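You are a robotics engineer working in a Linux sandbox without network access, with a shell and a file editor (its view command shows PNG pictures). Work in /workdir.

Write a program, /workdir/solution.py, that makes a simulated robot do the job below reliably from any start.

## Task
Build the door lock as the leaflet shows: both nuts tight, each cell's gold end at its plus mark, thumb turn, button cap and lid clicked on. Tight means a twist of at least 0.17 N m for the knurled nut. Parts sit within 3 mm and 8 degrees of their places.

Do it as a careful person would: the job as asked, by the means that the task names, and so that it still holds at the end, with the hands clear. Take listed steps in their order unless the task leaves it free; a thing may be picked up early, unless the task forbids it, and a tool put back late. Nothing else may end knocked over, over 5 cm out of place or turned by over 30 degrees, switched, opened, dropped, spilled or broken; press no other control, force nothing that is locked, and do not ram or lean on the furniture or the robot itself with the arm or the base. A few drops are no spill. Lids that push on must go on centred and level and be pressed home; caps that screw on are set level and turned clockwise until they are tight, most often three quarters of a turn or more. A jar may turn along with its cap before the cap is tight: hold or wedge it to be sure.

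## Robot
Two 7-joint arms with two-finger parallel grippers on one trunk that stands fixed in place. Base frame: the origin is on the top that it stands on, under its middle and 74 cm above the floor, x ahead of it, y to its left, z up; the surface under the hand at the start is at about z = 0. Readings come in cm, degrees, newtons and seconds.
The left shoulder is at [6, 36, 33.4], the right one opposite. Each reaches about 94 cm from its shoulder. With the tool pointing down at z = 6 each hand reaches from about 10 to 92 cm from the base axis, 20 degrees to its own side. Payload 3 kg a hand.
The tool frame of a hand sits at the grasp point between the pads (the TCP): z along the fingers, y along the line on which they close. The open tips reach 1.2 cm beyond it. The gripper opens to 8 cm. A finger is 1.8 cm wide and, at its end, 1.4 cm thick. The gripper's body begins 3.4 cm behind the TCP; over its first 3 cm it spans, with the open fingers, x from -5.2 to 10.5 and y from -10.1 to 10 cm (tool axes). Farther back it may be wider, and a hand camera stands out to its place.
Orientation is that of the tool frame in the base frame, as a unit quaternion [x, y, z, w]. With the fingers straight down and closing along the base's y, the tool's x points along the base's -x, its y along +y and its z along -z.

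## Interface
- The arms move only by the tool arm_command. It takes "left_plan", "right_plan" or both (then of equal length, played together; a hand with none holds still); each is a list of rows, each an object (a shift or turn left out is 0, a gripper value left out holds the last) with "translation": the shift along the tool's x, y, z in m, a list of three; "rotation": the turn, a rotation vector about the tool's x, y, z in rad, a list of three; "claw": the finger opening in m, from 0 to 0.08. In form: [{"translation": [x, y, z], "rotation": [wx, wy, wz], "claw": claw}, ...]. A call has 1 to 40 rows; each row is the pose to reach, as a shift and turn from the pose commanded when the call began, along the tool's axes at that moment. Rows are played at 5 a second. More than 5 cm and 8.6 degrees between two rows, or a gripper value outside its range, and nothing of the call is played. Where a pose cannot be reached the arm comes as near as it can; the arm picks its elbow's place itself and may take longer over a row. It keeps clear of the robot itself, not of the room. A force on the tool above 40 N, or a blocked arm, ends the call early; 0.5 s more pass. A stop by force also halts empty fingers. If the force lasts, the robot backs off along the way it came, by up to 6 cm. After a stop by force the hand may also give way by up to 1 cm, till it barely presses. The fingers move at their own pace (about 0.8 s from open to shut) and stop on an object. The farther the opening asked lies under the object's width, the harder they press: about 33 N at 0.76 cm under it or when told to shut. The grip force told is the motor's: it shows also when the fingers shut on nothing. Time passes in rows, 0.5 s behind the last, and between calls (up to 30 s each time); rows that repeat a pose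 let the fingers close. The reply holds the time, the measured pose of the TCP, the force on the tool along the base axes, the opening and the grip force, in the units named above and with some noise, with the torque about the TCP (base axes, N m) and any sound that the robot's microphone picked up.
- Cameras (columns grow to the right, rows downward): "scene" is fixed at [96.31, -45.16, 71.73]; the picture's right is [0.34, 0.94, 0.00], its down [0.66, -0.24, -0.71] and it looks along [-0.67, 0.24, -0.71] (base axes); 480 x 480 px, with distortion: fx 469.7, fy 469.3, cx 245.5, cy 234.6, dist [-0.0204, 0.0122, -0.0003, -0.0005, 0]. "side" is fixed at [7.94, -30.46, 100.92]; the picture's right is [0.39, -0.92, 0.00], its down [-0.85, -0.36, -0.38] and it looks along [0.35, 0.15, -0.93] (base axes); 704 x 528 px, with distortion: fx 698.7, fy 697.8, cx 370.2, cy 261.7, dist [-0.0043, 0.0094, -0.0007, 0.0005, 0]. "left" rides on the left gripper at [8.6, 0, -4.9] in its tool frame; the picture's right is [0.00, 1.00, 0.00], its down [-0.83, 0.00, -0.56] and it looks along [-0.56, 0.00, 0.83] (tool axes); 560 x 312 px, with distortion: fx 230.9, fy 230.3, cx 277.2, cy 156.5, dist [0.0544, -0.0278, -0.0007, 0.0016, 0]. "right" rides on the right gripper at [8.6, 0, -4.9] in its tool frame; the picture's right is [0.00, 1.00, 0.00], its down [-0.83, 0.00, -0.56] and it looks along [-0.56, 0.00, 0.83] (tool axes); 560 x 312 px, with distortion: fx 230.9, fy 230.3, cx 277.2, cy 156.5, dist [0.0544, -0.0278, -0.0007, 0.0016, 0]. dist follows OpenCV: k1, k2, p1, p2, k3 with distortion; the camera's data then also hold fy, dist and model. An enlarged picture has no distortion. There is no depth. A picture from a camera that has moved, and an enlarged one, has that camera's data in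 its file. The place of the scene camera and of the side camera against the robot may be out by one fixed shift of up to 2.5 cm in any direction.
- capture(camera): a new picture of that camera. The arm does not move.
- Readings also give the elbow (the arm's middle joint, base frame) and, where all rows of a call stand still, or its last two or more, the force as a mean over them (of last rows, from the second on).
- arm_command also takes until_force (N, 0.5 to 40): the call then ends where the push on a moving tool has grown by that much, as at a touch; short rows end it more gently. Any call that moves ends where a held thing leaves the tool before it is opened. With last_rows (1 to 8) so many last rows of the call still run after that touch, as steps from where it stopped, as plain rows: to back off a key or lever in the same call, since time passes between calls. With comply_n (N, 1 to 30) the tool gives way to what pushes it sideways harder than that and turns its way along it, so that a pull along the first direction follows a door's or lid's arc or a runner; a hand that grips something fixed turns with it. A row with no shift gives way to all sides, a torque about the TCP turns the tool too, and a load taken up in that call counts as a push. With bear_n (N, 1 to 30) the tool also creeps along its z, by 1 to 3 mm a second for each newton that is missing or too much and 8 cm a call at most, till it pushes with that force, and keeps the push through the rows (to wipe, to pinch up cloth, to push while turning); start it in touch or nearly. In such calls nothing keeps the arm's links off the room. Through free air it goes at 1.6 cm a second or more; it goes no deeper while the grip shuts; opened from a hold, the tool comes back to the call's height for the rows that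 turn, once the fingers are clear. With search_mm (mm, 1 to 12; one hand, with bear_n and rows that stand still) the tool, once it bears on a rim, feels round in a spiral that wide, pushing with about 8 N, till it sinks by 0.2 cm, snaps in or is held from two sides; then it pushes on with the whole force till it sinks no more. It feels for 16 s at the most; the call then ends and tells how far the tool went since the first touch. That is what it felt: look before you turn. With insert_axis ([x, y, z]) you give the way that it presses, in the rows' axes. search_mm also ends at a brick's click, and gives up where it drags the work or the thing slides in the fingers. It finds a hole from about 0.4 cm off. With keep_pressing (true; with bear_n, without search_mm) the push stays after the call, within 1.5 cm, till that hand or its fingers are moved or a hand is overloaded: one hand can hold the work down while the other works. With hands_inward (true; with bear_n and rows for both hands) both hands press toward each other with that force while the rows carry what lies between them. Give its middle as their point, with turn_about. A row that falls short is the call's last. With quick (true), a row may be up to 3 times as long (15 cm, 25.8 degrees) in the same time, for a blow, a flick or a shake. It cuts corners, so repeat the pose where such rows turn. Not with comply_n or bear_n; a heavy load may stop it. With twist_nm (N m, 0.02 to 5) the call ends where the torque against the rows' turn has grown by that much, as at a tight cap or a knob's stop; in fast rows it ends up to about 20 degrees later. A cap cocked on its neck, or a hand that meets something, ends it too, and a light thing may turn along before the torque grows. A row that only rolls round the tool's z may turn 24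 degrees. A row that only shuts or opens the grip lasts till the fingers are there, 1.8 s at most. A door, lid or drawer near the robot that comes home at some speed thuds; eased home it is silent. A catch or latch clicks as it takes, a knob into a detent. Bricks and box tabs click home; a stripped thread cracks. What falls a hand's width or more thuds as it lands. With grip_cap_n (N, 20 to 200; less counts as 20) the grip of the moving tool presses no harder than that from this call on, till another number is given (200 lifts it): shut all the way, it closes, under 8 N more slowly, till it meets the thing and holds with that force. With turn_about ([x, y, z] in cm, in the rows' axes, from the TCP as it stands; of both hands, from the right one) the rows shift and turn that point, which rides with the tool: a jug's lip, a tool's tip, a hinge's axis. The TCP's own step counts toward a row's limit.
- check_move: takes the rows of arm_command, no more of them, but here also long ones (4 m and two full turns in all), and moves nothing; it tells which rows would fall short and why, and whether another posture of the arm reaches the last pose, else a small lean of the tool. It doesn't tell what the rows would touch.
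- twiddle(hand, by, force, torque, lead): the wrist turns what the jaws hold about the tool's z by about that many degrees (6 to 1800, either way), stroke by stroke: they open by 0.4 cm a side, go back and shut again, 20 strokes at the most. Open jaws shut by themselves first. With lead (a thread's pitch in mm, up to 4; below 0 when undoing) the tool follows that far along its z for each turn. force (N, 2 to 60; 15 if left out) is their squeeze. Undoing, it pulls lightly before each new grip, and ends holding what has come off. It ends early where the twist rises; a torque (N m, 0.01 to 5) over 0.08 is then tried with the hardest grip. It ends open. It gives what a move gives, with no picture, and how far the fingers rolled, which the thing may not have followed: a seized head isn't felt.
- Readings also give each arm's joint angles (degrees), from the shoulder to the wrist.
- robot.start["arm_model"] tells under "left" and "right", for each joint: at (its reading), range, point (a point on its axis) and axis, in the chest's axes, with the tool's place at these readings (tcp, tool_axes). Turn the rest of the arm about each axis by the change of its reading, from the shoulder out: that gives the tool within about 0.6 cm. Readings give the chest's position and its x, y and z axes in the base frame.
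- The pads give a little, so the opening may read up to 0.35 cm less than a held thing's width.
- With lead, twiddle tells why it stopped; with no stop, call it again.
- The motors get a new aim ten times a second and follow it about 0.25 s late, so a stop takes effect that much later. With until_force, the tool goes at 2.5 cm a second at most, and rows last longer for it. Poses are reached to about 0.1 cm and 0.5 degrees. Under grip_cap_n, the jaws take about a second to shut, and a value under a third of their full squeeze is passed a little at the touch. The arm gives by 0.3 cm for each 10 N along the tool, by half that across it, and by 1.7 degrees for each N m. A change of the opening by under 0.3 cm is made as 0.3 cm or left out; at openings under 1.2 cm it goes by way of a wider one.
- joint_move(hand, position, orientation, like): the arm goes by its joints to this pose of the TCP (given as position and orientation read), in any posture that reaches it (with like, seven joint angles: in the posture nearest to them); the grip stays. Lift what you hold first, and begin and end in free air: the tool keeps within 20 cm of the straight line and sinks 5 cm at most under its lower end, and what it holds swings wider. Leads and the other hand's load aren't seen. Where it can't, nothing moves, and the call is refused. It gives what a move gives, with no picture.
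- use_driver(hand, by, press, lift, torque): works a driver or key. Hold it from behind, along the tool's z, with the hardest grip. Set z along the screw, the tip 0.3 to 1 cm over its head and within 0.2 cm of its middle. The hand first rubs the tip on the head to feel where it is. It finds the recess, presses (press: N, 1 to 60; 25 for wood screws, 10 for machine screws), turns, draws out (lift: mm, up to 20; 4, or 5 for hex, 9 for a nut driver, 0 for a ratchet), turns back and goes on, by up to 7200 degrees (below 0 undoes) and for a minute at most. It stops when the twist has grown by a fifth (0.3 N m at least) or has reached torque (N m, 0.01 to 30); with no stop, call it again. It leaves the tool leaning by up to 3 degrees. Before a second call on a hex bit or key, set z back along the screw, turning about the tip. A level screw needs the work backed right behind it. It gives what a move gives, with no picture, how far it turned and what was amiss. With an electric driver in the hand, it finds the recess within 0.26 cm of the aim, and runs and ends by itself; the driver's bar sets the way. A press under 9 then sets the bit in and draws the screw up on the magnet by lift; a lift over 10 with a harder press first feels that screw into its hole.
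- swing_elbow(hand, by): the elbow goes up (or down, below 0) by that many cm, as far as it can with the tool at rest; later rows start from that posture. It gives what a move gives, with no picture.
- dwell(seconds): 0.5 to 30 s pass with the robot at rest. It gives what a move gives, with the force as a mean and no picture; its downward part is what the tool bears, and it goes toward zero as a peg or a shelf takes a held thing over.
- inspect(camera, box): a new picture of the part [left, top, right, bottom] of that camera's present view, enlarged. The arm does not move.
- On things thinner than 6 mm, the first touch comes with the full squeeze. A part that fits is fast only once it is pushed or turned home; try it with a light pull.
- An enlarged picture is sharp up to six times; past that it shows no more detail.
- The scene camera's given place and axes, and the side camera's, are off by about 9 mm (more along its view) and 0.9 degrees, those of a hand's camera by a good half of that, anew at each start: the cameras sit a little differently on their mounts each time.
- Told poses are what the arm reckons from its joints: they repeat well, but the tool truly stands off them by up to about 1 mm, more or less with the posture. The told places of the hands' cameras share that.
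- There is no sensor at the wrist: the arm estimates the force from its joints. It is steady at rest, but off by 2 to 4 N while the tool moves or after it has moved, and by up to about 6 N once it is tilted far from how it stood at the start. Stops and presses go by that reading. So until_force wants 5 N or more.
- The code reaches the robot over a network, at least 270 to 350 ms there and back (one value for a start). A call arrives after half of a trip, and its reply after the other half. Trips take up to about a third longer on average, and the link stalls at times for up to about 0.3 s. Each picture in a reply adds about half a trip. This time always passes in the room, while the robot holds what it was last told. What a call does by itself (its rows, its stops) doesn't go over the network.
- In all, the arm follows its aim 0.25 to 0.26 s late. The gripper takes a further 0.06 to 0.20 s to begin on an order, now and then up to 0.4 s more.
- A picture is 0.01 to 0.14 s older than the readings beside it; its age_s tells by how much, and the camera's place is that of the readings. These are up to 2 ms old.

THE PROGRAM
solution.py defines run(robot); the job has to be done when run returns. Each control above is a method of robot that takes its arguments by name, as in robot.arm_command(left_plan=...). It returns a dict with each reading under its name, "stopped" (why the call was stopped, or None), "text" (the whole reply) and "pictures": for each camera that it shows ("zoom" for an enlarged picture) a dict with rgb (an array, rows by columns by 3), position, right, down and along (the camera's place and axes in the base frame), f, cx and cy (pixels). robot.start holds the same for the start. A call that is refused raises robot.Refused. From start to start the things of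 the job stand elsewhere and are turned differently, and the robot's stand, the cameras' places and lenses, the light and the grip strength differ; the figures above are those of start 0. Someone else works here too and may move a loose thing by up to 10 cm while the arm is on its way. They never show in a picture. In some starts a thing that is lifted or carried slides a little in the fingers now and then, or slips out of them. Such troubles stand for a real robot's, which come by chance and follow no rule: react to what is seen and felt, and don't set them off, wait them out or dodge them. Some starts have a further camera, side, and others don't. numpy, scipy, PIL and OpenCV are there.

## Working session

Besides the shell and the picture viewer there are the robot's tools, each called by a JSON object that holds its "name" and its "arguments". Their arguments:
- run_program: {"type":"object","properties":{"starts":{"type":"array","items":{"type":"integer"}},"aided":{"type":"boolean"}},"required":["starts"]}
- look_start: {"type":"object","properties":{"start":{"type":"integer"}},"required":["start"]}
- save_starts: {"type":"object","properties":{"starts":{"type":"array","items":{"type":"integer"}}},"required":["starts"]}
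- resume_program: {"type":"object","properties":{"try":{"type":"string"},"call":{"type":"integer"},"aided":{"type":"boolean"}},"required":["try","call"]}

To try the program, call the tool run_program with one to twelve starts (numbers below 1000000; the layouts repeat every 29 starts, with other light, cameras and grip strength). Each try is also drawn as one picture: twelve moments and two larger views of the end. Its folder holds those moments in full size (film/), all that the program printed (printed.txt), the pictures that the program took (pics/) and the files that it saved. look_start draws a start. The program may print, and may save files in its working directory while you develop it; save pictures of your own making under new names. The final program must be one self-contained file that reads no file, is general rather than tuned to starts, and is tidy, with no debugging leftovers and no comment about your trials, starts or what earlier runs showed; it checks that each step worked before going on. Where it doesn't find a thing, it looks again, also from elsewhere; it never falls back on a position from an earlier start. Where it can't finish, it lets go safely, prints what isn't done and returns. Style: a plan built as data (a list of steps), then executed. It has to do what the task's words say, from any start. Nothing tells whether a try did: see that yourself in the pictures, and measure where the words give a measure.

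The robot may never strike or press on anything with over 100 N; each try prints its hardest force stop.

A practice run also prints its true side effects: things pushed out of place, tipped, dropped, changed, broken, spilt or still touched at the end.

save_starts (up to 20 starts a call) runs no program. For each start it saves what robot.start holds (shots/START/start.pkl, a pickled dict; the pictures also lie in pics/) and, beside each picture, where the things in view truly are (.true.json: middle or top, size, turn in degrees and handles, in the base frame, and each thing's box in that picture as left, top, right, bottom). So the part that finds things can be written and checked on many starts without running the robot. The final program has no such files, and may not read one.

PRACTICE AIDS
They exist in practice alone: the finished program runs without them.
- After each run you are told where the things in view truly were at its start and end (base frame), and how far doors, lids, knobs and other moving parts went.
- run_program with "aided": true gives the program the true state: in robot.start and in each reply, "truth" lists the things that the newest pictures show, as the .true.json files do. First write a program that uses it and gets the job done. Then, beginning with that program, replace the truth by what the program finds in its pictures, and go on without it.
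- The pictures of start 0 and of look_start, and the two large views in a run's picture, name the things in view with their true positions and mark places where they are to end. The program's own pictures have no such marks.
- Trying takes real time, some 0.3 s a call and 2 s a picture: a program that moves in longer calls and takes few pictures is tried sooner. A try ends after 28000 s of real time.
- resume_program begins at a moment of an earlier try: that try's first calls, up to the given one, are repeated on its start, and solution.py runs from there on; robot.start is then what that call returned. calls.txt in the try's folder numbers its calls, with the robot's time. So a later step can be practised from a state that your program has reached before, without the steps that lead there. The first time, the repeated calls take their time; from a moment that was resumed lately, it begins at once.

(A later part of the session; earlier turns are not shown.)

```bash
cd /workdir && cat src/c_motion.py src/d_shapes.py
```

```text
# ---------------------------------------------------------------- moving clear of things

class Trouble(Exception):
    """A step did not work; the program may try it again."""


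class Refusal(Trouble):
    """The robot would not do a call."""


SELF_PAIRS = np.array([(i, j) for i, j in itertools.combinations(range(len(SPHERES)), 2)
                       if SPHERE_LINK[j] - SPHERE_LINK[i] >= 4
                       or SPHERE_LINK[i] == 4 and SPHERE_LINK[j] == 6 and SPHERES[i, 2] < -5])
JOINT_WEIGHT = np.array([1, 1, 1, 1, 0.6, 0.6, 0.35])
FOLDS = ((-44, 140), (-30, 125), (-35, 105), (-20, 85), (-25, 75))


def folded(way, shoulder, elbow):
    """An arm drawn in toward its own foot, with the tool pointing down."""
    return np.array([way, shoulder, 0, elbow, 0, 180 - shoulder - elbow, 0.0])


class Room:
    """What the links must keep clear of: the robot itself, the table, walls and tall things."""

    def __init__(self):
        self.walls = np.zeros((0, 4))
        self.tall = []
        self.posture, self.parked = {}, {}
        self.random = np.random.default_rng(0)

    def furnish(self, base, stand):
        """Sets the walls behind and beside the work, and a place for each arm to wait that is far from the work."""
        feet = apply(inv(base), list(SHOULDER.values()))[:, 0]
        back = apply(inv(base), stand.points.mean(0))[1] + 4
        self.walls = np.array([(0, -1, 0, back), (1, 0, 0, max(64, 14 - feet.min())),
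                               (-1, 0, 0, max(64, 14 + feet.max()))]) @ inv(base)
        self.tall = [stand]
        places = [*itertools.product(range(-40, 41, 16), range(-20, 21, 10)), *itertools.product((-9, 0, 9), (-4, 4))]
        tools = [base @ tool_at((x, y, 5), yaw) for x, y in places for yaw in range(0, 360, 90)]
        self.parked = {}
        self.parked = {hand: self.waiting_posture(hand, base, tools) for hand in HANDS}

    def waiting_posture(self, hand, base, tools):
        """The folded posture that is least in the way of the other arm at these tool poses, and easy to swing to."""
        theirs = np.vstack([self.choices(OTHER[hand], T)[0][:1] for T in tools])
        centres = sphere_centres(OTHER[hand], theirs).reshape(-1, 3)
        toward = np.degrees(np.arctan2(*(base[:3, 3] - SHOULDER[hand])[1::-1]))

        def cost(q):
            gaps = cdist(centres, sphere_centres(hand, q[None])[0]).reshape(len(theirs), -1).min(1)
            cramped = max(0, 3 - self.clearance(hand, np.linspace(np.r_[toward, q[1:]], q, 16), {}).min())
            overhead = max(0, 55 - norm((tool_pose(hand, q) - base)[:2, 3]))
            return abs(q[0] - toward) / 30 - q[3] / 25 + 8 * np.clip(26 - gaps, 0, 14).mean() + 3 * cramped + overhead / 6

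        return min((folded(way, *bend) for way in range(-135, 136, 15) for bend in FOLDS), key=cost)

    def clearance(self, hand, q, others, load=0.0):
        """The least gap of each posture, with the other arm as in `others` and a ball of radius `load` in hand."""
        centres, radii, links = sphere_centres(hand, q), SPHERES[:, 3], SPHERE_LINK
        i, j = SELF_PAIRS.T
        gaps = [norm(centres[:, i] - centres[:, j]) - radii[i] - radii[j] + 0.5, centres[..., 2] - radii + 2]
        if load:
            centres = np.concatenate([centres, tool_points(hand, q)[:, None]], 1)
            radii, links = np.r_[radii, load], np.r_[links, 6]
        fixed = STAND_SPHERES
        if OTHER[hand] in others:
            other = sphere_centres(OTHER[hand], others[OTHER[hand]][None])[0]
            fixed = np.vstack([fixed, np.c_[other, SPHERES[:, 3] + 1.5]])
        outer = links >= 2
        apart = cdist(centres[:, outer].reshape(-1, 3), fixed[:, :3]) - fixed[:, 3]
        gaps.append(apart.min(1).reshape(len(q), -1) - radii[outer])
        gaps += [centres[:, outer] @ wall[:3] + wall[3] - radii[outer] for wall in self.walls]
        gaps += [(centres @ s.planes[:, :3].T + s.planes[:, 3]).max(-1) - radii for s in self.tall]
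        return np.concatenate(gaps, 1).min(1)

    def hides(self, eye, points, hand=None):
        """Which points the robot hides from an eye, not counting the hand that carries the eye."""
        balls = np.vstack([STAND_SPHERES] + [np.c_[sphere_centres(h, self.posture[h][None])[0], SPHERES[:, 3]]
                                             [(SPHERE_LINK < 6) | (h != hand)] for h in HANDS])
        rays, centres = points - eye, balls[:, :3] - eye
        share = (rays @ centres.T / norm(rays)[:, None] ** 2).clip(0, 1)
        return (norm(share[..., None] * rays[:, None] - centres) < balls[:, 3]).any(1)

    def strain(self, hand, q):
        """How awkward each posture is; infinite where it is out of range or too near to something."""
        spare, gap = limit_room(hand, q), self.clearance(hand, q, self.parked)
        cost = ((q[:, 2] / 50) ** 2 + (q[:, 4] / 60) ** 2 + 25 / spare.clip(1) + 6 / gap.clip(0.5, 8)
                + (np.minimum(q[:, 3] - 60, 0) / 15) ** 2)
        return np.where((spare > 3) & (gap > 0.7), cost, np.inf)

    def choices(self, hand, T):
        """Free postures for a tool pose with their costs, the most comfortable first."""
        q = postures(hand, T)
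        q = q[(limit_room(hand, q) > 4) & (np.abs(q[:, 2]) < 100) & (np.abs(q[:, 4]) < 120) & (q[:, 3] > 35)]
        cost = self.strain(hand, q) if len(q) else np.zeros(0)
        order = np.argsort(cost)[:np.isfinite(cost).sum()]
        return q[order], cost[order]

    def route(self, hand, start, goal, load):
        """Postures through which straight joint moves lead to the goal, well above the work."""
        ends = np.array([start, goal])
        at_ends = self.clearance(hand, ends, self.posture, load) - 0.3
        floor = min(CARRY_HEIGHT, tool_points(hand, ends)[:, 2].min()) - 1.5

        def free(a, b):
            q = np.linspace(a, b, 2 + int(np.abs(JOINT_WEIGHT * (b - a)).max() / 2))
            level = link_frames(hand, q)[0][:, 6, 2, 2].max() < -0.2
            need = (at_ends + (cdist(q * JOINT_WEIGHT, ends * JOINT_WEIGHT) - 15).clip(0) / 15).min(1).clip(None, 2.5)
            return (level and tool_points(hand, q)[:, 2].min() > floor
                    and np.all(self.clearance(hand, q, self.posture, load) > need))

        if free(start, goal):
            return [goal]
        trees = [[[start]], [[goal]]]
        for attempt in range(2500):
            aim = self.random.normal(start + self.random.random() * (goal - start), (15 + attempt / 25) * JOINT_WEIGHT)
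            aim = aim.clip(LIMITS[hand][:, 0] + 5, LIMITS[hand][:, 1] - 5)
            grown = []
            for tree in trees:
                path = min(tree, key=lambda p: norm(JOINT_WEIGHT * (p[-1] - aim)))
                for share in (1.0, 0.3):
                    step = path[-1] + share * (aim - path[-1])
                    if free(path[-1], step):
                        tree.append(path + [step])
                        grown += [tree[-1]] * (share == 1)
                        break
            if len(grown) == 2:
                path, short = grown[0] + grown[1][-2::-1], [start]
                while len(path) > 1:
                    path = path[next((k for k in range(len(path) - 1, 1, -1) if free(path[0], path[k])), 1):]
                    short.append(path[0])
                return short[1:]
        raise Trouble(f'no free way for the {hand} arm')


class Arm:
    """One arm with its hand and camera."""

    def __init__(self, name, link, room):
        self.name, self.link, self.room = name, link, room
        self.lens = Picture(link.robot.start['pictures'][name])
        self.mount = np.eye(4)
        self.load = EMPTY_HAND
        self.aim = self.at

    def reading(self, key):
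        return np.array(self.link.readings[f'{self.name}_{key}'], float)

    @property
    def at(self):
        T = pose(self.reading('position'))
        T[:3, :3] = Rotation.from_quat(self.reading('orientation')).as_matrix()
        return T

    @property
    def q(self):
        return self.reading('joint angles') * SENSE[self.name]

    @property
    def width(self):
        return float(self.reading('gripper_width'))

    def play(self, rows, **options):
        return self.link.call('arm_command', **{f'{self.name}_plan': rows}, **options)

    def line(self, goal, pace=2.5, **options):
        """Goes straight, `pace` cm a row. With until_force it tells whether it touched something."""
        move = untwist(inv(self.aim) @ goal)
        count = int(np.clip(np.ceil(max(norm(move[:3]) / pace, norm(move[3:]) / 7)), 1, 40))
        stopped = self.play([{'translation': (move[:3] * k / count / 100).tolist(),
                              'rotation': np.radians(move[3:] * k / count).tolist()}
                             for k in range(1, count + 1)], **options)['stopped']
        self.aim = self.at if stopped else goal
        if 'until_force' not in options and (stopped or norm((self.at - goal)[:3, 3]) > 1.5):
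            raise Trouble(f'the {self.name} hand did not get where it was sent')
        return bool(stopped)

    def bear(self, force, rows, **options):
        """Pushes along the tool with this force."""
        self.play([{}] * rows, bear_n=force, **options)
        self.aim = self.at

    def grip(self, opening, **options):
        if self.play([{'claw': float(np.clip(opening, 0, 8)) / 100}], **options)['stopped']:
            self.aim = self.at
        return self.width

    def travel(self, goal):
        """Goes by the joints to a posture, on a way that is clear. The robot finds its own way past a refused piece."""
        corners, pieces = [self.q, *self.room.route(self.name, self.q, goal, self.load)], []
        for start, end in zip(corners, corners[1:]):
            way = tool_points(self.name, np.linspace(start, end, 9))
            bow = norm(way - np.linspace(way[0], way[-1], 9)).max()
            count = 1 + int(max(np.sqrt(bow / 5), np.abs(JOINT_WEIGHT * (end - start)).max() / 70))
            pieces.extend(np.linspace(start, end, count + 1)[1:])
        for q in pieces[:-1]:
            with suppress(Refusal):
                self.swing(q)
        self.swing(goal)

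    def swing(self, q):
        T = tool_pose(self.name, q)
        stopped = self.link.call('joint_move', hand=self.name, position=T[:3, 3].tolist(),
                                 orientation=Rotation.from_matrix(T[:3, :3]).as_quat().tolist(),
                                 like=(q * SENSE[self.name]).tolist())['stopped']
        self.aim = T
        if stopped or norm((self.at - T)[:3, 3]) > 2:
            self.aim = self.at
            raise Trouble(f'the {self.name} arm was stopped on its way')

    def picture(self, box=None):
        if box is None:
            data = self.link.call('capture', camera=self.name)['pictures'][self.name]
        else:
            data = self.link.call('inspect', camera=self.name, box=[int(round(b)) for b in box])['pictures']['zoom']
        picture = Picture(data)
        picture.tool = picture.told @ inv(MOUNT)
        picture.tool[:3, 3] = self.reading('position')
        picture.at = picture.tool @ MOUNT @ self.mount
        return picture

    def close_up(self, points, most=4.0):
        """A picture enlarged to just hold these points."""
        self.lens.at = self.at @ MOUNT @ self.mount
        size = np.array([self.lens.width, self.lens.height])
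        uv = self.lens.project(points).clip(0, size)
        half = size / 2 * np.clip(np.max((np.ptp(uv, axis=0) + 16) / size), 1 / most, 1)
        middle = np.clip((uv.min(0) + uv.max(0)) / 2, half, size - half)
        return self.picture(np.r_[middle - half, middle + half])


class Link:
    """The robot, with its newest readings and the number of clicks that it has heard."""

    def __init__(self, robot, room):
        self.robot, self.room, self.readings, self.clicks = robot, room, {}, 0
        self.note(robot.start)

    def note(self, reply):
        self.readings.update(reply)
        for hand in HANDS:
            self.room.posture[hand] = np.array(self.readings[f'{hand}_joint angles'], float) * SENSE[hand]

    def call(self, control, **arguments):
        try:
            reply = getattr(self.robot, control)(**arguments)
        except self.robot.Refused as refusal:
            raise Refusal(f'{control} was refused: {refusal}') from None
        self.note(reply)
        self.clicks += 'snap' in str(reply.get('heard'))
        return reply


# ---------------------------------------------------------------- the lock and its parts
# A part's frame lies on its underside. The base's frame lies on the table, x toward the bolt, y toward the leaflet.

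DECK = 1.6
SLOTS = (-9.0, -7.2, -5.4, -3.6)
STUDS = ((-0.7, 0.5), (9.3, 4.0))
SPINDLE, POST, RING, BOLT_PIN, CRADLE = (4.2, 1.0), (7.1, 1.7), (6.8, 4.25), (6.4, -2.4), (1.0, 3.2)
STEM = (-3.5, -3.6)


def slab(x, y, z, colour, side=None):
    """A box whose top face shows as a face of its own."""
    return [block(x, y, z, colour if side is None else side), patch(x, y, z[1], colour)]


def peg(x, y, z, r, colour, bevel=0.0, side=None):
    return [rod(x, y, z, r, colour if side is None else side, bevel), disc(x, y, z[1], r - bevel, colour)]


def roller(axis, span, z, r, colour):
    """A cylinder that lies along x (axis 0) or y (axis 1) at height z."""
    return rod(0, 0, span, r, colour).moved(shift(z=z) @ (turn(x=-90) if axis else turn(y=90)))


def base_shape():
    solids = [block((-13.12, 13.61), (-7.37, 7.37), (0, 1.26), 'grey', 0.1)]
    solids += slab((-10.7, 10.72), (-5.91, 5.91), (1.26, DECK), 'steel', '')
    solids += [rod(x, y, (1.26, 1.31), 0.36, '') for x in (-12.19, 12.62) for y in (-6.4, 6.4)]
    solids += [patch((-10.02, -2.55), (-2.55, 2.55), DECK, 'black')]
    solids += [block((x - 0.15, x + 0.15), (-2.55, 2.55), (DECK, 2.26), 'black') for x in np.arange(-9.9, -2, 1.8)]
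    for side in (-1, 1):
        section = ((2.95, DECK), (2.95, 2.58), (2.55, DECK), (2.55, 2.32))
        solids.append(Solid([(x, side * y, z) for x in (-10.02, -2.55) for y, z in section], 'black'))
        solids.append(block((9.0, 9.94), sorted(BOLT_PIN[1] + side * np.array([1.05, 1.35])), (DECK, 2.16), ''))
        end = CRADLE[0] + side * np.array([1.75, 1.45, 0.8])
        solids.append(block(sorted(end[:2]), (1.95, 4.45), (DECK, 1.96), 'black'))
        solids += [block(sorted(end[1:]), y, (DECK, 1.96), 'black') for y in ((1.95, 2.25), (4.15, 4.45))]
        x = 1.3 + side * 1.9
        solids += [rod(x, -4.4, (DECK, 2.17), 0.4, 'gold'), rod(x, -4.4, (2.17, 2.87), 0.176, 'gold', 0.05)]
    solids += [rod(*RING, (DECK, 1.99), 1.05, 'black'), disc(*RING, 1.99, 0.75, '')]
    solids += [block((-0.3, 2.9), (-2.2, -1.7), (DECK, 2.15), 'black')]
    solids += peg(*BOLT_PIN, (DECK, 2.68), 0.3, '', 0.1)
    for at, collar, step, r, top in [(STUDS[0], 0.42, 4.63, 0.295, 5.88), (STUDS[1], 0.42, 4.63, 0.295, 5.88),
                                     (SPINDLE, 0.6, 2.19, 0.295, 6.68), (POST, 0.5, 2.18, 0.245, 3.89)]:
        solids += [rod(*at, (DECK, step), collar, '')] + peg(*at, (step, top), r, '', 0.1)
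    return solids


def plus_mark(slot, end):
    """Points on the gold plate that marks the plus end of a slot, if it is at this end."""
    return [(slot + x, y * end, DECK) for x in (-0.38, 0.38) for y in (1.28, 2.12)]


def gear_shape(root, hub, bore, colour):
    return ([Solid(rod(0, 0, (0, 0.55), root + 0.13, colour).points, colour, sharp=False), disc(0, 0, 0.6, root, colour)]
            + peg(0, 0, (0.6, 1.6), hub, colour) + [disc(0, 0, 1.6, bore, '')])


def finger_marks(opening):
    """The sides of both fingers that face the camera, in the tool frame."""
    return [Solid([(0.87, side * (opening / 2 + y), z) for y in span for z in (-0.545, 1.115)], colour, (1, 0, 0))
            for side in (-1, 1) for span, colour in (((0.0, 0.936), 'black'), ((0.936, 1.433), 'white'))]


def hand_boxes(opening, closing_to=None):
    """Boxes (low and high corner, tool frame) round fingers, body and camera."""
    inner = (opening if closing_to is None else closing_to) / 2
    boxes = [((-3.2, -10.3, -13), (3.2, 10.3, -3.4)), ((-5.3, -3, -13), (-3.2, 3, -5.2)),
             ((6.3, -2.3, -9), (11, 2.3, -3.6))]
    for x, thick, z in ((0.9, 1.44, (-0.55, TIP)), (1.07, 1.9, (-1.6, -0.55)), (1.07, 2.65, (-3.4, -1.6))):
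        boxes += [((-x, inner, z[0]), (x, opening / 2 + thick, z[1])), ((-x, -opening / 2 - thick, z[0]), (x, -inner, z[1]))]
    return np.array(boxes, float)


def finger_solids(opening):
    return [block(*box.T, '') for box in hand_boxes(opening)[3:]]


@dataclass
class Grip:
    """Where the fingertips come to on a part, the width there, and the turns of the hand that suit."""
    tips: tuple
    width: float
    yaws: tuple = (0, 180)


@dataclass(eq=False)
class Kind:
    """A kind of part. It is the same when turned by `period`, and has about the same colours when moved by `doubts`.

    The first grip is the one for fitting it.
    """
    name: str
    solids: list
    period: float = 360
    grips: tuple = ()
    doubts: tuple = (np.eye(4),)

    @cached_property
    def points(self):
        return np.vstack([s.points for s in self.solids])

    @cached_property
    def radius(self):
        return norm(self.points[:, :2]).max()

    @cached_property
    def height(self):
        return self.points[:, 2].max()

    @cached_property
    def skin(self):
        """Points all over the surface."""
        return np.vstack([s.skin(0.25 + self.radius / 40) for s in self.solids if s.facing is None])


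ROUND = 15
EITHER_WAY = (np.eye(4), turn(z=180))
BASE = Kind('base', base_shape())
CELL = Kind('cell', [roller(1, (-2.5, 0.9), 0.7, 0.7, 'teal'), roller(1, (0.9, 2.36), 0.7, 0.7, 'gold'),
                     roller(1, (2.36, 2.5), 0.7, 0.22, '')],
            360, (Grip((0, 0, 0.55), 5.0), Grip((0, 0, 0.3), 1.4, (90, 270)), Grip((0, 0, 0.5), 1.4, (90, 270)),
                  Grip((0, 1.4, 0.3), 1.4, (90, 270)), Grip((0, -1.4, 0.3), 1.4, (90, 270))), EITHER_WAY)
BUZZER = Kind('buzzer', [rod(0, 0, (0, 1.3), 0.69, 'black'), disc(0, 0, 1.3, 0.14, '')],
              ROUND, (Grip((0, 0, 0.6), 1.4, (0,)),))
BOLT = Kind('bolt', slab((-3.17, 1.86), (-1, 1), (0, 1.2), 'steel', '')
            + [block((1.86, 3.2), (-0.98, 0.98), (0, 1.3), 'gold', 0.2), disc(-2.14, 0, 1.2, 0.38, '')],
            360, (Grip((-0.5, 0, 0.6), 2.0), Grip((1.5, 0, 0.4), 2.0), Grip((-2, 0, 0.4), 2.0),
                  Grip((0, 0, 0.4), 6.4, (90, 270))), EITHER_WAY)
BOARD = Kind('board', slab((-2.49, 2.49), (-1.79, 1.79), (0, 0.17), 'board')
             + [block((-0.95, 0.95), (-0.9, 0.5), (0.17, 1.6), 'blue', 0.08),
                block((1.55, 2.24), (0.2, 1.4), (0.17, 0.67), 'white'),
                block((-2.15, -1.25), (0.35, 1.25), (0.17, 0.33), 'black')]
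             + [disc(x, -1.18, 0.17, 0.26, '') for x in (-1.9, 1.9)],
             360, (Grip((0, -0.2, 0.55), 1.4), Grip((0, -0.2, 0.85), 1.9, (90, 270))))
MOTOR = Kind('motor', [block((-1.4, 1.4), (-0.89, 0.89), (0, 1.7), '', 0.28),
                       patch((-0.6, 1.1), (-0.6, 0.6), 1.7, 'steel', False), patch((-1.19, -0.6), (-0.6, 0.6), 1.71, 'red'),
                       roller(0, (1.4, 2.0), 0.88, 0.15, ''), roller(0, (2.0, 3.63), 0.88, 0.36, 'white')],
             360, (Grip((0.1, 0, 0.7), 1.8), Grip((1.1, 0, 0.4), 5.0, (90, 270))))
LARGE_GEAR = Kind('large gear', gear_shape(1.65, 0.85, 0.34, 'white'), ROUND, (Grip((0, 0, 0.78), 1.7, (0,)),))
SMALL_GEAR = Kind('small gear', gear_shape(1.07, 0.65, 0.29, 'orange'), ROUND, (Grip((0, 0, 0.82), 1.3, (0,)),))
COVER = Kind('cover', slab((-6.29, 6.29), (-5.79, 5.79), (0, 3.4), 'steel', '')
             + peg(-0.1, 1, (3.4, 4.5), 2.1, 'steel', side='') + [disc(-0.1, 1, 4.5, 0.38, 'hole')]
             + [disc(x - 4.3, y, 3.4, 0.4, 'hole') for x, y in STUDS] + peg(*STEM, (3.4, 4.0), 0.4, 'white', 0.08),
             360, (Grip((-0.1, 1, 3.58), 4.2, tuple(np.arange(22.5, 360, 45))),))
NUT = Kind('nut', [rod(0, 0, (0, 0.37), 0.7, ''), rod(0, 0, (0.37, 1.36), 1.21, 'gold'),
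                   disc(0, 0, 1.4, 1.17, 'gold'), disc(0, 0, 1.4, 0.33, '')],
           ROUND, (Grip((0, 0, 0.55), 2.4, (0,)),))
CAP = Kind('button cap', peg(0, 0, (0, 1.2), 0.945, 'red', 0.1), ROUND, (Grip((0, 0, 0.4), 1.9, (0,)),))
TURN = Kind('thumb turn', [rod(0, 0, (0, 0.7), 1.49, 'black'), block((-1.69, 1.69), (-0.445, 0.445), (0.67, 2.2), 'black', 0.28)],
            180, (Grip((0, 0, 0.95), 0.9, (0,)), Grip((0, 0, 1.0), 3.4, (90,))), tuple(turn(z=a) for a in range(0, 180, 20)))
LID = Kind('lid', [block((-4.1, 4.1), (-3.3, 3.3), (-0.1, 2.2), 'black', 0.22),
                   block((-1.77, 1.77), (-0.6, 0.6), (1.95, 3.2), 'grey', 0.28)],
           180, (Grip((0, 0, 2.38), 1.2, (0,)), Grip((0, 0, 2.38), 3.4, (90,))))
RACK = Kind('rack', [block((-7.4, 7.4), (-1.49, 1.49), (0, 0.5), 'wood', 0.05)]
            + [block((x + side - 0.125, x + side + 0.125), (-1.49, 1.49), (0.5, 0.9), 'wood')
               for x in (-5.7, -1.9, 1.9, 5.7) for side in (-0.87, 0.87)],
            180, (), tuple(shift(x) for x in np.linspace(-3.8, 3.8, 9)))
LEAFLET = Kind('leaflet', placed([patch((-21, 21), (0, 30.2), 0, ''), patch((-21, 21), (0, 9), 0.01, 'paper', False)],
                                 turn(x=61.5)))
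LEAFLET_STAND = Solid([(x, y, z) for x in (-21, 21) for y, z in ((0, 0), (14.4, 26.6), (20, 26.6), (20, 0))], '')
BEHIND_BASE = Solid([(x, y, z) for x in (-30, 30) for y, z in ((22, 0), (34, 28), (42, 28), (42, 0))], '')
PARTS = {CELL: 4, BUZZER: 1, BOLT: 1, BOARD: 1, MOTOR: 1, LARGE_GEAR: 1, SMALL_GEAR: 1, COVER: 1, NUT: 2, CAP: 1, TURN: 1, LID: 1}
```

```bash
cd /workdir && cat src/e_vision.py src/f_bench.py
```

```text
# ---------------------------------------------------------------- finding things by their colours
# A colour is a range of brightness, red and blue (logs, against green), all taken against the table top's colour.

COLOURS = {
    'black': ((-9, -1.05), (-0.35, 0.3), (-0.3, 0.3)),
    'hole': ((-9, -0.9), (-1, 1), (-1, 1)),
    'grey': ((-0.9, 0.3), (0.0, 0.2), (0.1, 0.3)),
    'steel': ((-0.85, 0.9), (0.07, 0.22), (0.05, 0.26)),
    'white': ((-0.15, 0.9), (0.08, 0.24), (-0.02, 0.18)),
    'paper': ((-0.9, 0.9), (0.08, 0.26), (-0.05, 0.18)),
    'gold': ((-1.7, 0.8), (0.12, 0.48), (-1.6, -0.14)),
    'wood': ((-0.9, 0.5), (0.24, 0.55), (-0.5, -0.12)),
    'orange': ((-1.9, 0.5), (0.5, 1.5), (-2.2, -0.35)),
    'red': ((-1.4, 0.3), (0.5, 1.9), (-0.25, 0.2)),
    'teal': ((-1.4, 0.2), (-1.4, -0.3), (0.05, 0.35)),
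    'blue': ((-1.8, 0.2), (-1.3, -0.1), (0.45, 1.2)),
    'board': ((-2.3, -0.35), (-1.7, -0.35), (-0.8, -0.08)),
}


def shade(picture, colour):
    """How well each pixel has this colour, from 0 to 1."""
    if not picture.shades:
        logs = np.log(cv2.GaussianBlur(picture.rgb.astype(np.float32), (0, 0), 0.6) + 4)
        few = logs[::3, ::3].reshape(-1, 3)
        green = few[:, 1] - (few[:, 0] + few[:, 2]) / 2
        top = few[(green > 0.07) & (green < 0.3) & (few[:, 1] > 4.2)]
        logs -= np.median(top, axis=0) if len(top) > 0.03 * len(few) else np.log([150, 172, 152])
        light, red, blue = logs.mean(2), logs[..., 0] - logs[..., 1], logs[..., 2] - logs[..., 1]
        picture.shades['tones'] = light, red, blue
        dark = np.clip(-light, 0, 1.5)
        picture.shades['table'] = np.min([(0.095 - (red + blue) / 2) / 0.04, (0.15 + 0.08 * dark - np.abs(red - blue)) / 0.05,
                                          ((red + blue) / 2 + 0.16 + 0.15 * dark) / 0.06, (light + 1.5) / 0.4],
                                         axis=0).clip(0, 1)
    if colour not in picture.shades:
        tones, table = picture.shades['tones'], picture.shades['table']
        beyond = [np.maximum(lo - value, value - hi) / soft
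                  for value, (lo, hi), soft in zip(tones, COLOURS[colour], (0.3, 0.06, 0.06))]
        own = (1 - np.max(beyond, axis=0)).clip(0, 1)
        if colour not in ('black', 'hole'):
            own = np.maximum(own, 0.25) * (1 - 0.9 * table)
        if colour == 'gold':
            glare = (picture.rgb[..., 0] > 230) & (tones[1] - tones[2] > 0.14)
            own = np.maximum(own, 0.8 * glare)
        picture.shades[colour] = own
    return picture.shades[colour]


@cache
def probes(kind):
    """Points by colour on what shows of a kind from above, and points that ring its outline."""
    cell = kind.radius / 50
    corner = kind.points.min(0)[:2] - 22 * cell
    size = ((np.ptp(kind.points, axis=0)[1::-1]) / cell).astype(int) + 45
    which = np.zeros(size, np.uint8)
    for k, solid in enumerate(kind.solids):
        rim = cv2.convexHull(((solid.points[:, :2] - corner) / cell * 16).astype(np.int32))
        cv2.fillConvexPoly(which, rim, k + 1, shift=4)

    def spread(mask, count):
        xy = np.c_[columns, rows] * cell + corner
        chosen, gap = [0], norm(xy - xy[0])
        while len(chosen) < min(count, len(xy)):
            chosen.append(gap.argmax())
            gap = np.minimum(gap, norm(xy - xy[chosen[-1]]))
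        return xy[chosen], rows[chosen], columns[chosen]

    def height(k, xy):
        solid = kind.solids[k]
        up = solid.planes if solid.facing is None else np.array([np.r_[solid.facing, -solid.facing @ solid.points[0]]])
        up = up[up[:, 2] > 0.05]
        return np.min(-(up[:, :2] @ xy + up[:, 3]) / up[:, 2])

    inner = {}
    for colour in sorted({s.colour for s in kind.solids} - {''}):
        mask = np.isin(which, [k + 1 for k, s in enumerate(kind.solids) if s.colour == colour])
        depth = ndimage.distance_transform_edt(mask) * cell
        if mask.any():
            count = int(np.clip(np.sqrt(mask.sum()) / 2.5, 4, 30))
            xy, rows, columns = spread(depth >= min(0.15 + kind.radius / 30, 0.6 * depth.max()), count)
            inner[colour] = np.c_[xy, [height(k - 1, p) for k, p in zip(which[rows, columns], xy)]]
    away, nearest = ndimage.distance_transform_edt(which == 0, return_indices=True)
    xy, rows, columns = spread(np.abs(away - min(0.25 / cell + 2, 20)) < 1, 24)
    tops = [max(height(which[r, c] - 1, np.array([c, r]) * cell + corner), 0) for r, c in nearest[:, rows, columns].T]
    return inner, np.c_[xy, np.zeros(len(xy))], np.c_[xy, tops]


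def match(picture, kind, places, z=0.0):
    """How well the picture shows this kind standing at each place (x, y, yaw), from 0 to 1."""
    view = inv(picture.at).astype(np.float32)
    c, s = (f(np.radians(places[:, 2:])).astype(np.float32) for f in (np.cos, np.sin))
    x, y = places[:, :1].astype(np.float32), places[:, 1:2].astype(np.float32)

    def seen(colour, p):
        p = p.astype(np.float32)
        world = np.stack([x + c * p[:, 0] - s * p[:, 1], y + s * p[:, 0] + c * p[:, 1], 0 * x + z + p[:, 2]], -1)
        uv = picture.pixels(world @ view[:3, :3].T + view[:3, 3]).astype(np.float32)
        return np.vstack([cv2.remap(shade(picture, colour), part, None, cv2.INTER_LINEAR)
                          for part in np.array_split(uv, 1 + len(uv) // 30000)])

    inner, low, high = probes(kind)
    shares = [seen(colour, p).mean(1) for colour, p in inner.items()]
    weights = np.sqrt([len(p) for p in inner.values()])
    inside = np.exp(np.average(np.log(np.array(shares) * 0.9 + 0.1), axis=0, weights=weights))
    if z > 1:
        return inside
    return inside * (0.2 + 0.8 * np.maximum(seen('table', low), seen('table', high)).mean(1))


def spot(picture, kind, middle, reach, count=1, yaws=None, z=0.0, usable=None):
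    """The best matches (score, pose) of a kind that stands at height z within reach of a point."""
    step = max(0.25, kind.radius / 9)
    line = np.arange(-reach, reach + step / 2, step)
    grid = np.stack(np.meshgrid(line, line), -1).reshape(-1, 2) + np.asarray(middle)[:2]
    inner = probes(kind)[0]
    colour = min(inner, key=lambda name: (name in ('hole', 'white', 'steel', 'grey', 'paper', 'gold'), -len(inner[name])))
    key = inner[colour][norm(inner[colour] - inner[colour].mean(0)).argmin()]
    local = apply(inv(picture.at), np.c_[grid, np.full(len(grid), z + key[2])])
    uv = picture.pixels(local)
    ahead = picture.inside(uv) & (local[:, 2] > 3)
    seeds = grid[ahead][shade(picture, colour)[tuple(np.rint(uv[ahead, ::-1]).astype(int).T)] > 0.55]
    if usable:
        seeds = seeds[usable(np.c_[seeds, np.full(len(seeds), z + key[2])])]
    seeds = seeds[::1 + len(seeds) // 2500]
    places = np.vstack([np.c_[seeds - pose(yaw=yaw)[:2, :2] @ key[:2], np.full(len(seeds), yaw)]
                        for yaw in (np.arange(0, kind.period, ROUND) if yaws is None else yaws)])
    found = []
    scores = match(picture, kind, places, z) if len(places) else np.zeros(0)
    while len(found) < count + 1 and len(scores) and scores.max() > 0.2:
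        best = places[scores.argmax()]
        scores[norm(places[:, :2] - best[:2]) < min(kind.radius, 1.2 + kind.radius / 4)] = 0
        for scale in (1, 0.5, 0.25):
            near = best + scale * np.array(list(itertools.product(
                step * np.arange(-2, 3) / 2, step * np.arange(-2, 3) / 2, [0] if kind.period == ROUND else [-8, -4, 0, 4, 8])))
            value = match(picture, kind, near, z)
            best = np.average(near, axis=0, weights=np.exp((value - value.max()) / 0.01))
        found.append((float(value.max()), pose((*best[:2], z), best[2])))
    return sorted(found, key=lambda item: -item[0])


# ---------------------------------------------------------------- fitting a shape to the edges in pictures

def outline(picture, solids, T, hiding):
    """Points on the edges that should show, and the edges' normals in the picture."""
    view = inv(picture.at) @ T
    eye = inv(view)[:3, 3]
    points, normals = [np.zeros((0, 3))], [np.zeros((0, 2))]
    for solid in solids:
        local = apply(view, solid.points)
        toward = eye - solid.points[0]
        if not solid.sharp or local[:, 2].min() < 0.5 or solid.facing is not None and toward @ solid.facing < 0.15 * norm(toward):
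            continue
        flat = local[:, :2] / local[:, 2:] * picture.focal
        first = cv2.convexHull(flat.astype(np.float32), returnPoints=False)[:, 0]
        second = np.roll(first, -1)
        run = flat[second] - flat[first]
        ends = np.r_[0, np.cumsum(norm(run))]
        at = np.arange(2, ends[-1], max(4, ends[-1] / 250))
        side = np.searchsorted(ends, at) - 1
        share = ((at - ends[side]) / norm(run[side]))[:, None]
        points.append(solid.points[first[side]] * (1 - share) + solid.points[second[side]] * share)
        normals.append(run[side, ::-1] * [1, -1] / norm(run[side])[:, None])
    points, normals = np.vstack(points), np.vstack(normals)
    local = apply(view, points)
    keep = picture.inside(picture.pixels(local), 4) & (norm(local[:, :2]) < 1.5 * local[:, 2])
    keep[keep] = ~blocked(eye, points[keep], solids)
    keep[keep] = ~blocked(picture.at[:3, 3], apply(T, points[keep]), hiding)
    return points[keep], normals[keep]


def nearest_edges(picture, uv, normals, reach):
    """The offsets along the normals of the best edges within `reach` pixels, and their contrast."""
    pitch = max(0.5, reach.max() / 30)
    lag = max(1, round(1 / pitch))
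    steps = np.arange(-int(reach.max() / pitch) - lag - 1, int(reach.max() / pitch) + lag + 2) * pitch
    along = normals[:, ::-1] * [-1, 1]
    profile = sum(sample(picture.light, (uv + k * along)[:, None] + steps[:, None] * normals[:, None]) for k in (-1, 0, 1)) / 3
    rise, contrast = (norm(p[:, 2 * lag:] - p[:, :-2 * lag]) for p in (profile, tone(profile)))
    steps = steps[lag:-lag]
    peaks = contrast[:, 1:-1] * (rise[:, 1:-1] >= rise[:, :-2]) * (rise[:, 1:-1] > rise[:, 2:])
    peaks *= np.abs(steps[1:-1]) <= reach[:, None]
    best = np.argmax(np.sqrt(peaks) * np.exp(-(steps[1:-1] / reach[:, None]) ** 2), axis=1)
    rows = np.arange(len(uv))
    before, top, after = (rise[rows, best + k] for k in range(3))
    between_steps = (0.5 * (before - after) / np.minimum(before - 2 * top + after, -1e-9)).clip(-0.5, 0.5)
    return steps[best + 1] + pitch * between_steps, peaks[rows, best]


def fit(views, solids, guess, spread, reach=0.3, start=None):
    """The pose that lays a shape on the edges of the views (picture, solids in the way), and the share of edges found.

    `spread` tells how far the pose may be off the guess, along and about the shape's axes.
    """
    T = guess if start is None else start
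    trust = 1 / np.square(np.array(spread, float))
    found = 0.0
    for span in np.geomspace(reach, 0.06, 3 + int(np.log2(reach / 0.06) * 1.5)):
        slopes, misses, weights, scales, hits = [], [], [], [], []
        for picture, hiding in views:
            points, normals = outline(picture, solids, T, hiding)
            if len(points) < 8:
                continue
            view = inv(picture.at) @ T
            local = apply(view, points)
            uv, size = picture.pixels(local), local[:, 2] / picture.focal[0]
            offset, contrast = nearest_edges(picture, uv, normals, np.maximum(span / size, 1.6))
            moves = [picture.pixels(apply(view @ twist(v), points)) - uv for v in 1e-3 * np.eye(6)]
            slopes.append(np.array([(m * normals).sum(1) * size / 1e-3 for m in moves]).T)
            misses.append(offset * size)
            scales.append(np.maximum(span / 3.5, 0.6 * size))
            hits.append(contrast > 0.6)
            weights.append(hits[-1] * np.minimum(contrast / 2, 1) * min(1, 150 / len(points)) / (0.03 ** 2 + size ** 2 / 2))
        if not slopes:
            return T, 0.0
        J, miss, weight, scale, hit = (np.concatenate(a) for a in (slopes, misses, weights, scales, hits))
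        step, off = np.zeros(6), untwist(inv(guess) @ T)
        for ease in (3, 2, 1.5, 1, 1, 1):
            w = weight / (1 + ((miss - J @ step) / (ease * scale)) ** 2) ** 2
            step = np.linalg.solve(J.T @ (J * w[:, None]) + np.diag(trust), J.T @ (w * miss) - trust * off)
        T = T @ twist(step)
        found = float(np.mean(hit & (np.abs(miss - J @ step) < scale + 0.02)))
    return T, found


def likeness(picture, kind, at):
    """How well the colours show this kind at about this pose."""
    near = np.array([*at[:2, 3], yaw_of(at)]) + 0.15 * np.array(list(itertools.product((-1, 0, 1), (-1, 0, 1), [0])))
    return match(picture, kind, near, at[2, 3]).max()


def identify(view, kind, guess):
    """The pose of a level thing that stands at about the guess, or None if the view shows none there."""
    picture, tries = view[0], []
    for start in [guess] + [at for _, at in spot(picture, kind, guess[:3, 3], 1.5, z=guess[2, 3])]:
        for doubt in kind.doubts:
            at, edges = fit([view], kind.solids, start @ doubt, (0.8, 0.8, 0.03, 0.05, 0.05, 8), 0.5)
            tries.append((edges * (likeness(picture, kind, at) + 0.2), edges, at))
        score, edges, at = max(tries, key=lambda item: item[0])
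        if score > 0.75:
            break
    LAST[:] = edges, score, at
    if edges > 0.8 or score > (0.6 if kind in (BUZZER, TURN) else 0.38) and edges > (0.55 if kind.radius < 3 else 0.4):
        return at @ pose(yaw=kind.period * round(wrap(yaw_of(guess) - yaw_of(at)) / kind.period))
    return None


LAST = []


# ---------------------------------------------------------------- how a hand's camera sits on its mount

def mount_by_fingers(picture, opening, mount=None):
    """The camera's offset from its told pose that lays the fingers on their edges in the picture."""
    tool, marks = picture.tool, finger_marks(opening)
    if mount is None:
        offsets = np.stack(np.mgrid[-1.6:1.6:33j, -1.6:1.6:33j, -2.6:2.6:27j], -1).reshape(-1, 1, 3)
        picture.at, tones = tool @ MOUNT, tone(picture.light)
        points, normals = (a[::3] for a in outline(picture, marks, tool, []))
        uv = picture.pixels(apply(inv(MOUNT), points) - offsets)
        rise = norm(sample(tones, uv + 1.5 * normals) - sample(tones, uv - 1.5 * normals))
        pads, backs = (picture.pixels(apply(inv(MOUNT), np.vstack([(m.points + m.points.mean(0)) / 2 for m in marks[k::2]]))
                                      - offsets) for k in (0, 1))
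        contrast = sample(tones[..., 1], backs).min(1) - sample(tones[..., 1], pads).max(1)
        mount = shift(*offsets[(np.minimum(rise, 4).mean(1) + np.minimum(contrast, 2) / 2).argmax(), 0])
    picture.at = tool @ MOUNT @ mount
    seen, found = fit([(picture, [])], marks, tool, (1, 1, 1, 0.01, 0.01, 2), 0.15)
    return inv(MOUNT) @ inv(seen) @ picture.at, found


def mount_by_base(picture, base):
    """The camera's offset with its tilt and height set right, given the pose in which it sees the base."""
    fingers = shift(*apply(picture.tool, [0.9, 0, 0.3]))
    level = pose(yaw=yaw_of(base)) @ inv(base)
    level[:3, 3] = 0
    right = fingers @ level @ inv(fingers)
    sight = (fingers - picture.at)[:3, 3]
    return inv(picture.tool @ MOUNT) @ shift(*-sight / sight[2] * (right @ base)[2, 3]) @ right @ picture.at


# ---------------------------------------------------------------- what lies where

@dataclass(eq=False)
class Thing:
    kind: Kind
    at: np.ndarray
    fitted: bool = False

    @property
    def solids(self):
        return placed(self.kind.solids, self.at)

    @property
    def points(self):
        return apply(self.at, self.kind.points)

    @property
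    def xy(self):
        return self.at[:2, 3]

    def surround(self, margin):
        """Points that enclose all that the thing may take up, and a margin."""
        points = np.vstack([apply(self.at @ doubt, self.kind.points) for doubt in self.kind.doubts])
        return (points[:, None] + circle(0, 0, 0, margin, 4)).reshape(-1, 3)


class Bench:
    """The things on the table, as last seen, and the places from which things have gone."""

    def __init__(self):
        self.things, self.gaps = [], []

    def forget(self, thing):
        self.things.remove(thing)
        self.gaps.append(thing.xy)

    def first(self, kind):
        return next((t for t in self.things if t.kind is kind), None)

    def loose(self, kind):
        return [t for t in self.things if t.kind is kind and not t.fitted]

    def lacks(self, kind):
        return PARTS.get(kind, 1) - sum(t.kind is kind for t in self.things)

    def has_room(self, thing):
        """Whether a thing could lie there without being inside another; a cell may lie on the rack."""
        top = apply(thing.at, np.vstack(list(probes(thing.kind)[0].values()))) * [1, 1, 0]
        others = [t for t in self.near(thing.xy, thing.kind.radius, [thing]) if {t.kind, thing.kind} != {CELL, RACK}]
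        return not others or blocked(np.array([*thing.xy, 999]), top, [s for t in others for s in t.solids]).mean() < 0.2

    def ground(self, thing):
        """The height at which a loose thing lies: on the table, on the base, or a cell on the rack."""
        if thing.at[2, 3] > 1:
            return thing.at[2, 3]
        rack = self.first(RACK)
        on_rack = rack and thing.kind is CELL and np.all(np.abs(apply(inv(rack.at), thing.at[:3, 3])[:2]) < (7.4, 1.2))
        return 0.5 if on_rack else 0.0

    def near(self, xy, reach, without=()):
        return [t for t in self.things if t not in without and norm(t.xy - xy[:2]) < reach + t.kind.radius]

    def solids(self, xy, reach, without=()):
        return [s for t in self.near(xy, reach, without) for s in t.solids]

    def skin(self, xy, reach, without=()):
        return np.vstack([np.zeros((0, 3))] + [apply(t.at, t.kind.skin) for t in self.near(xy, reach, without)
                                               if t.kind is not LEAFLET])
```

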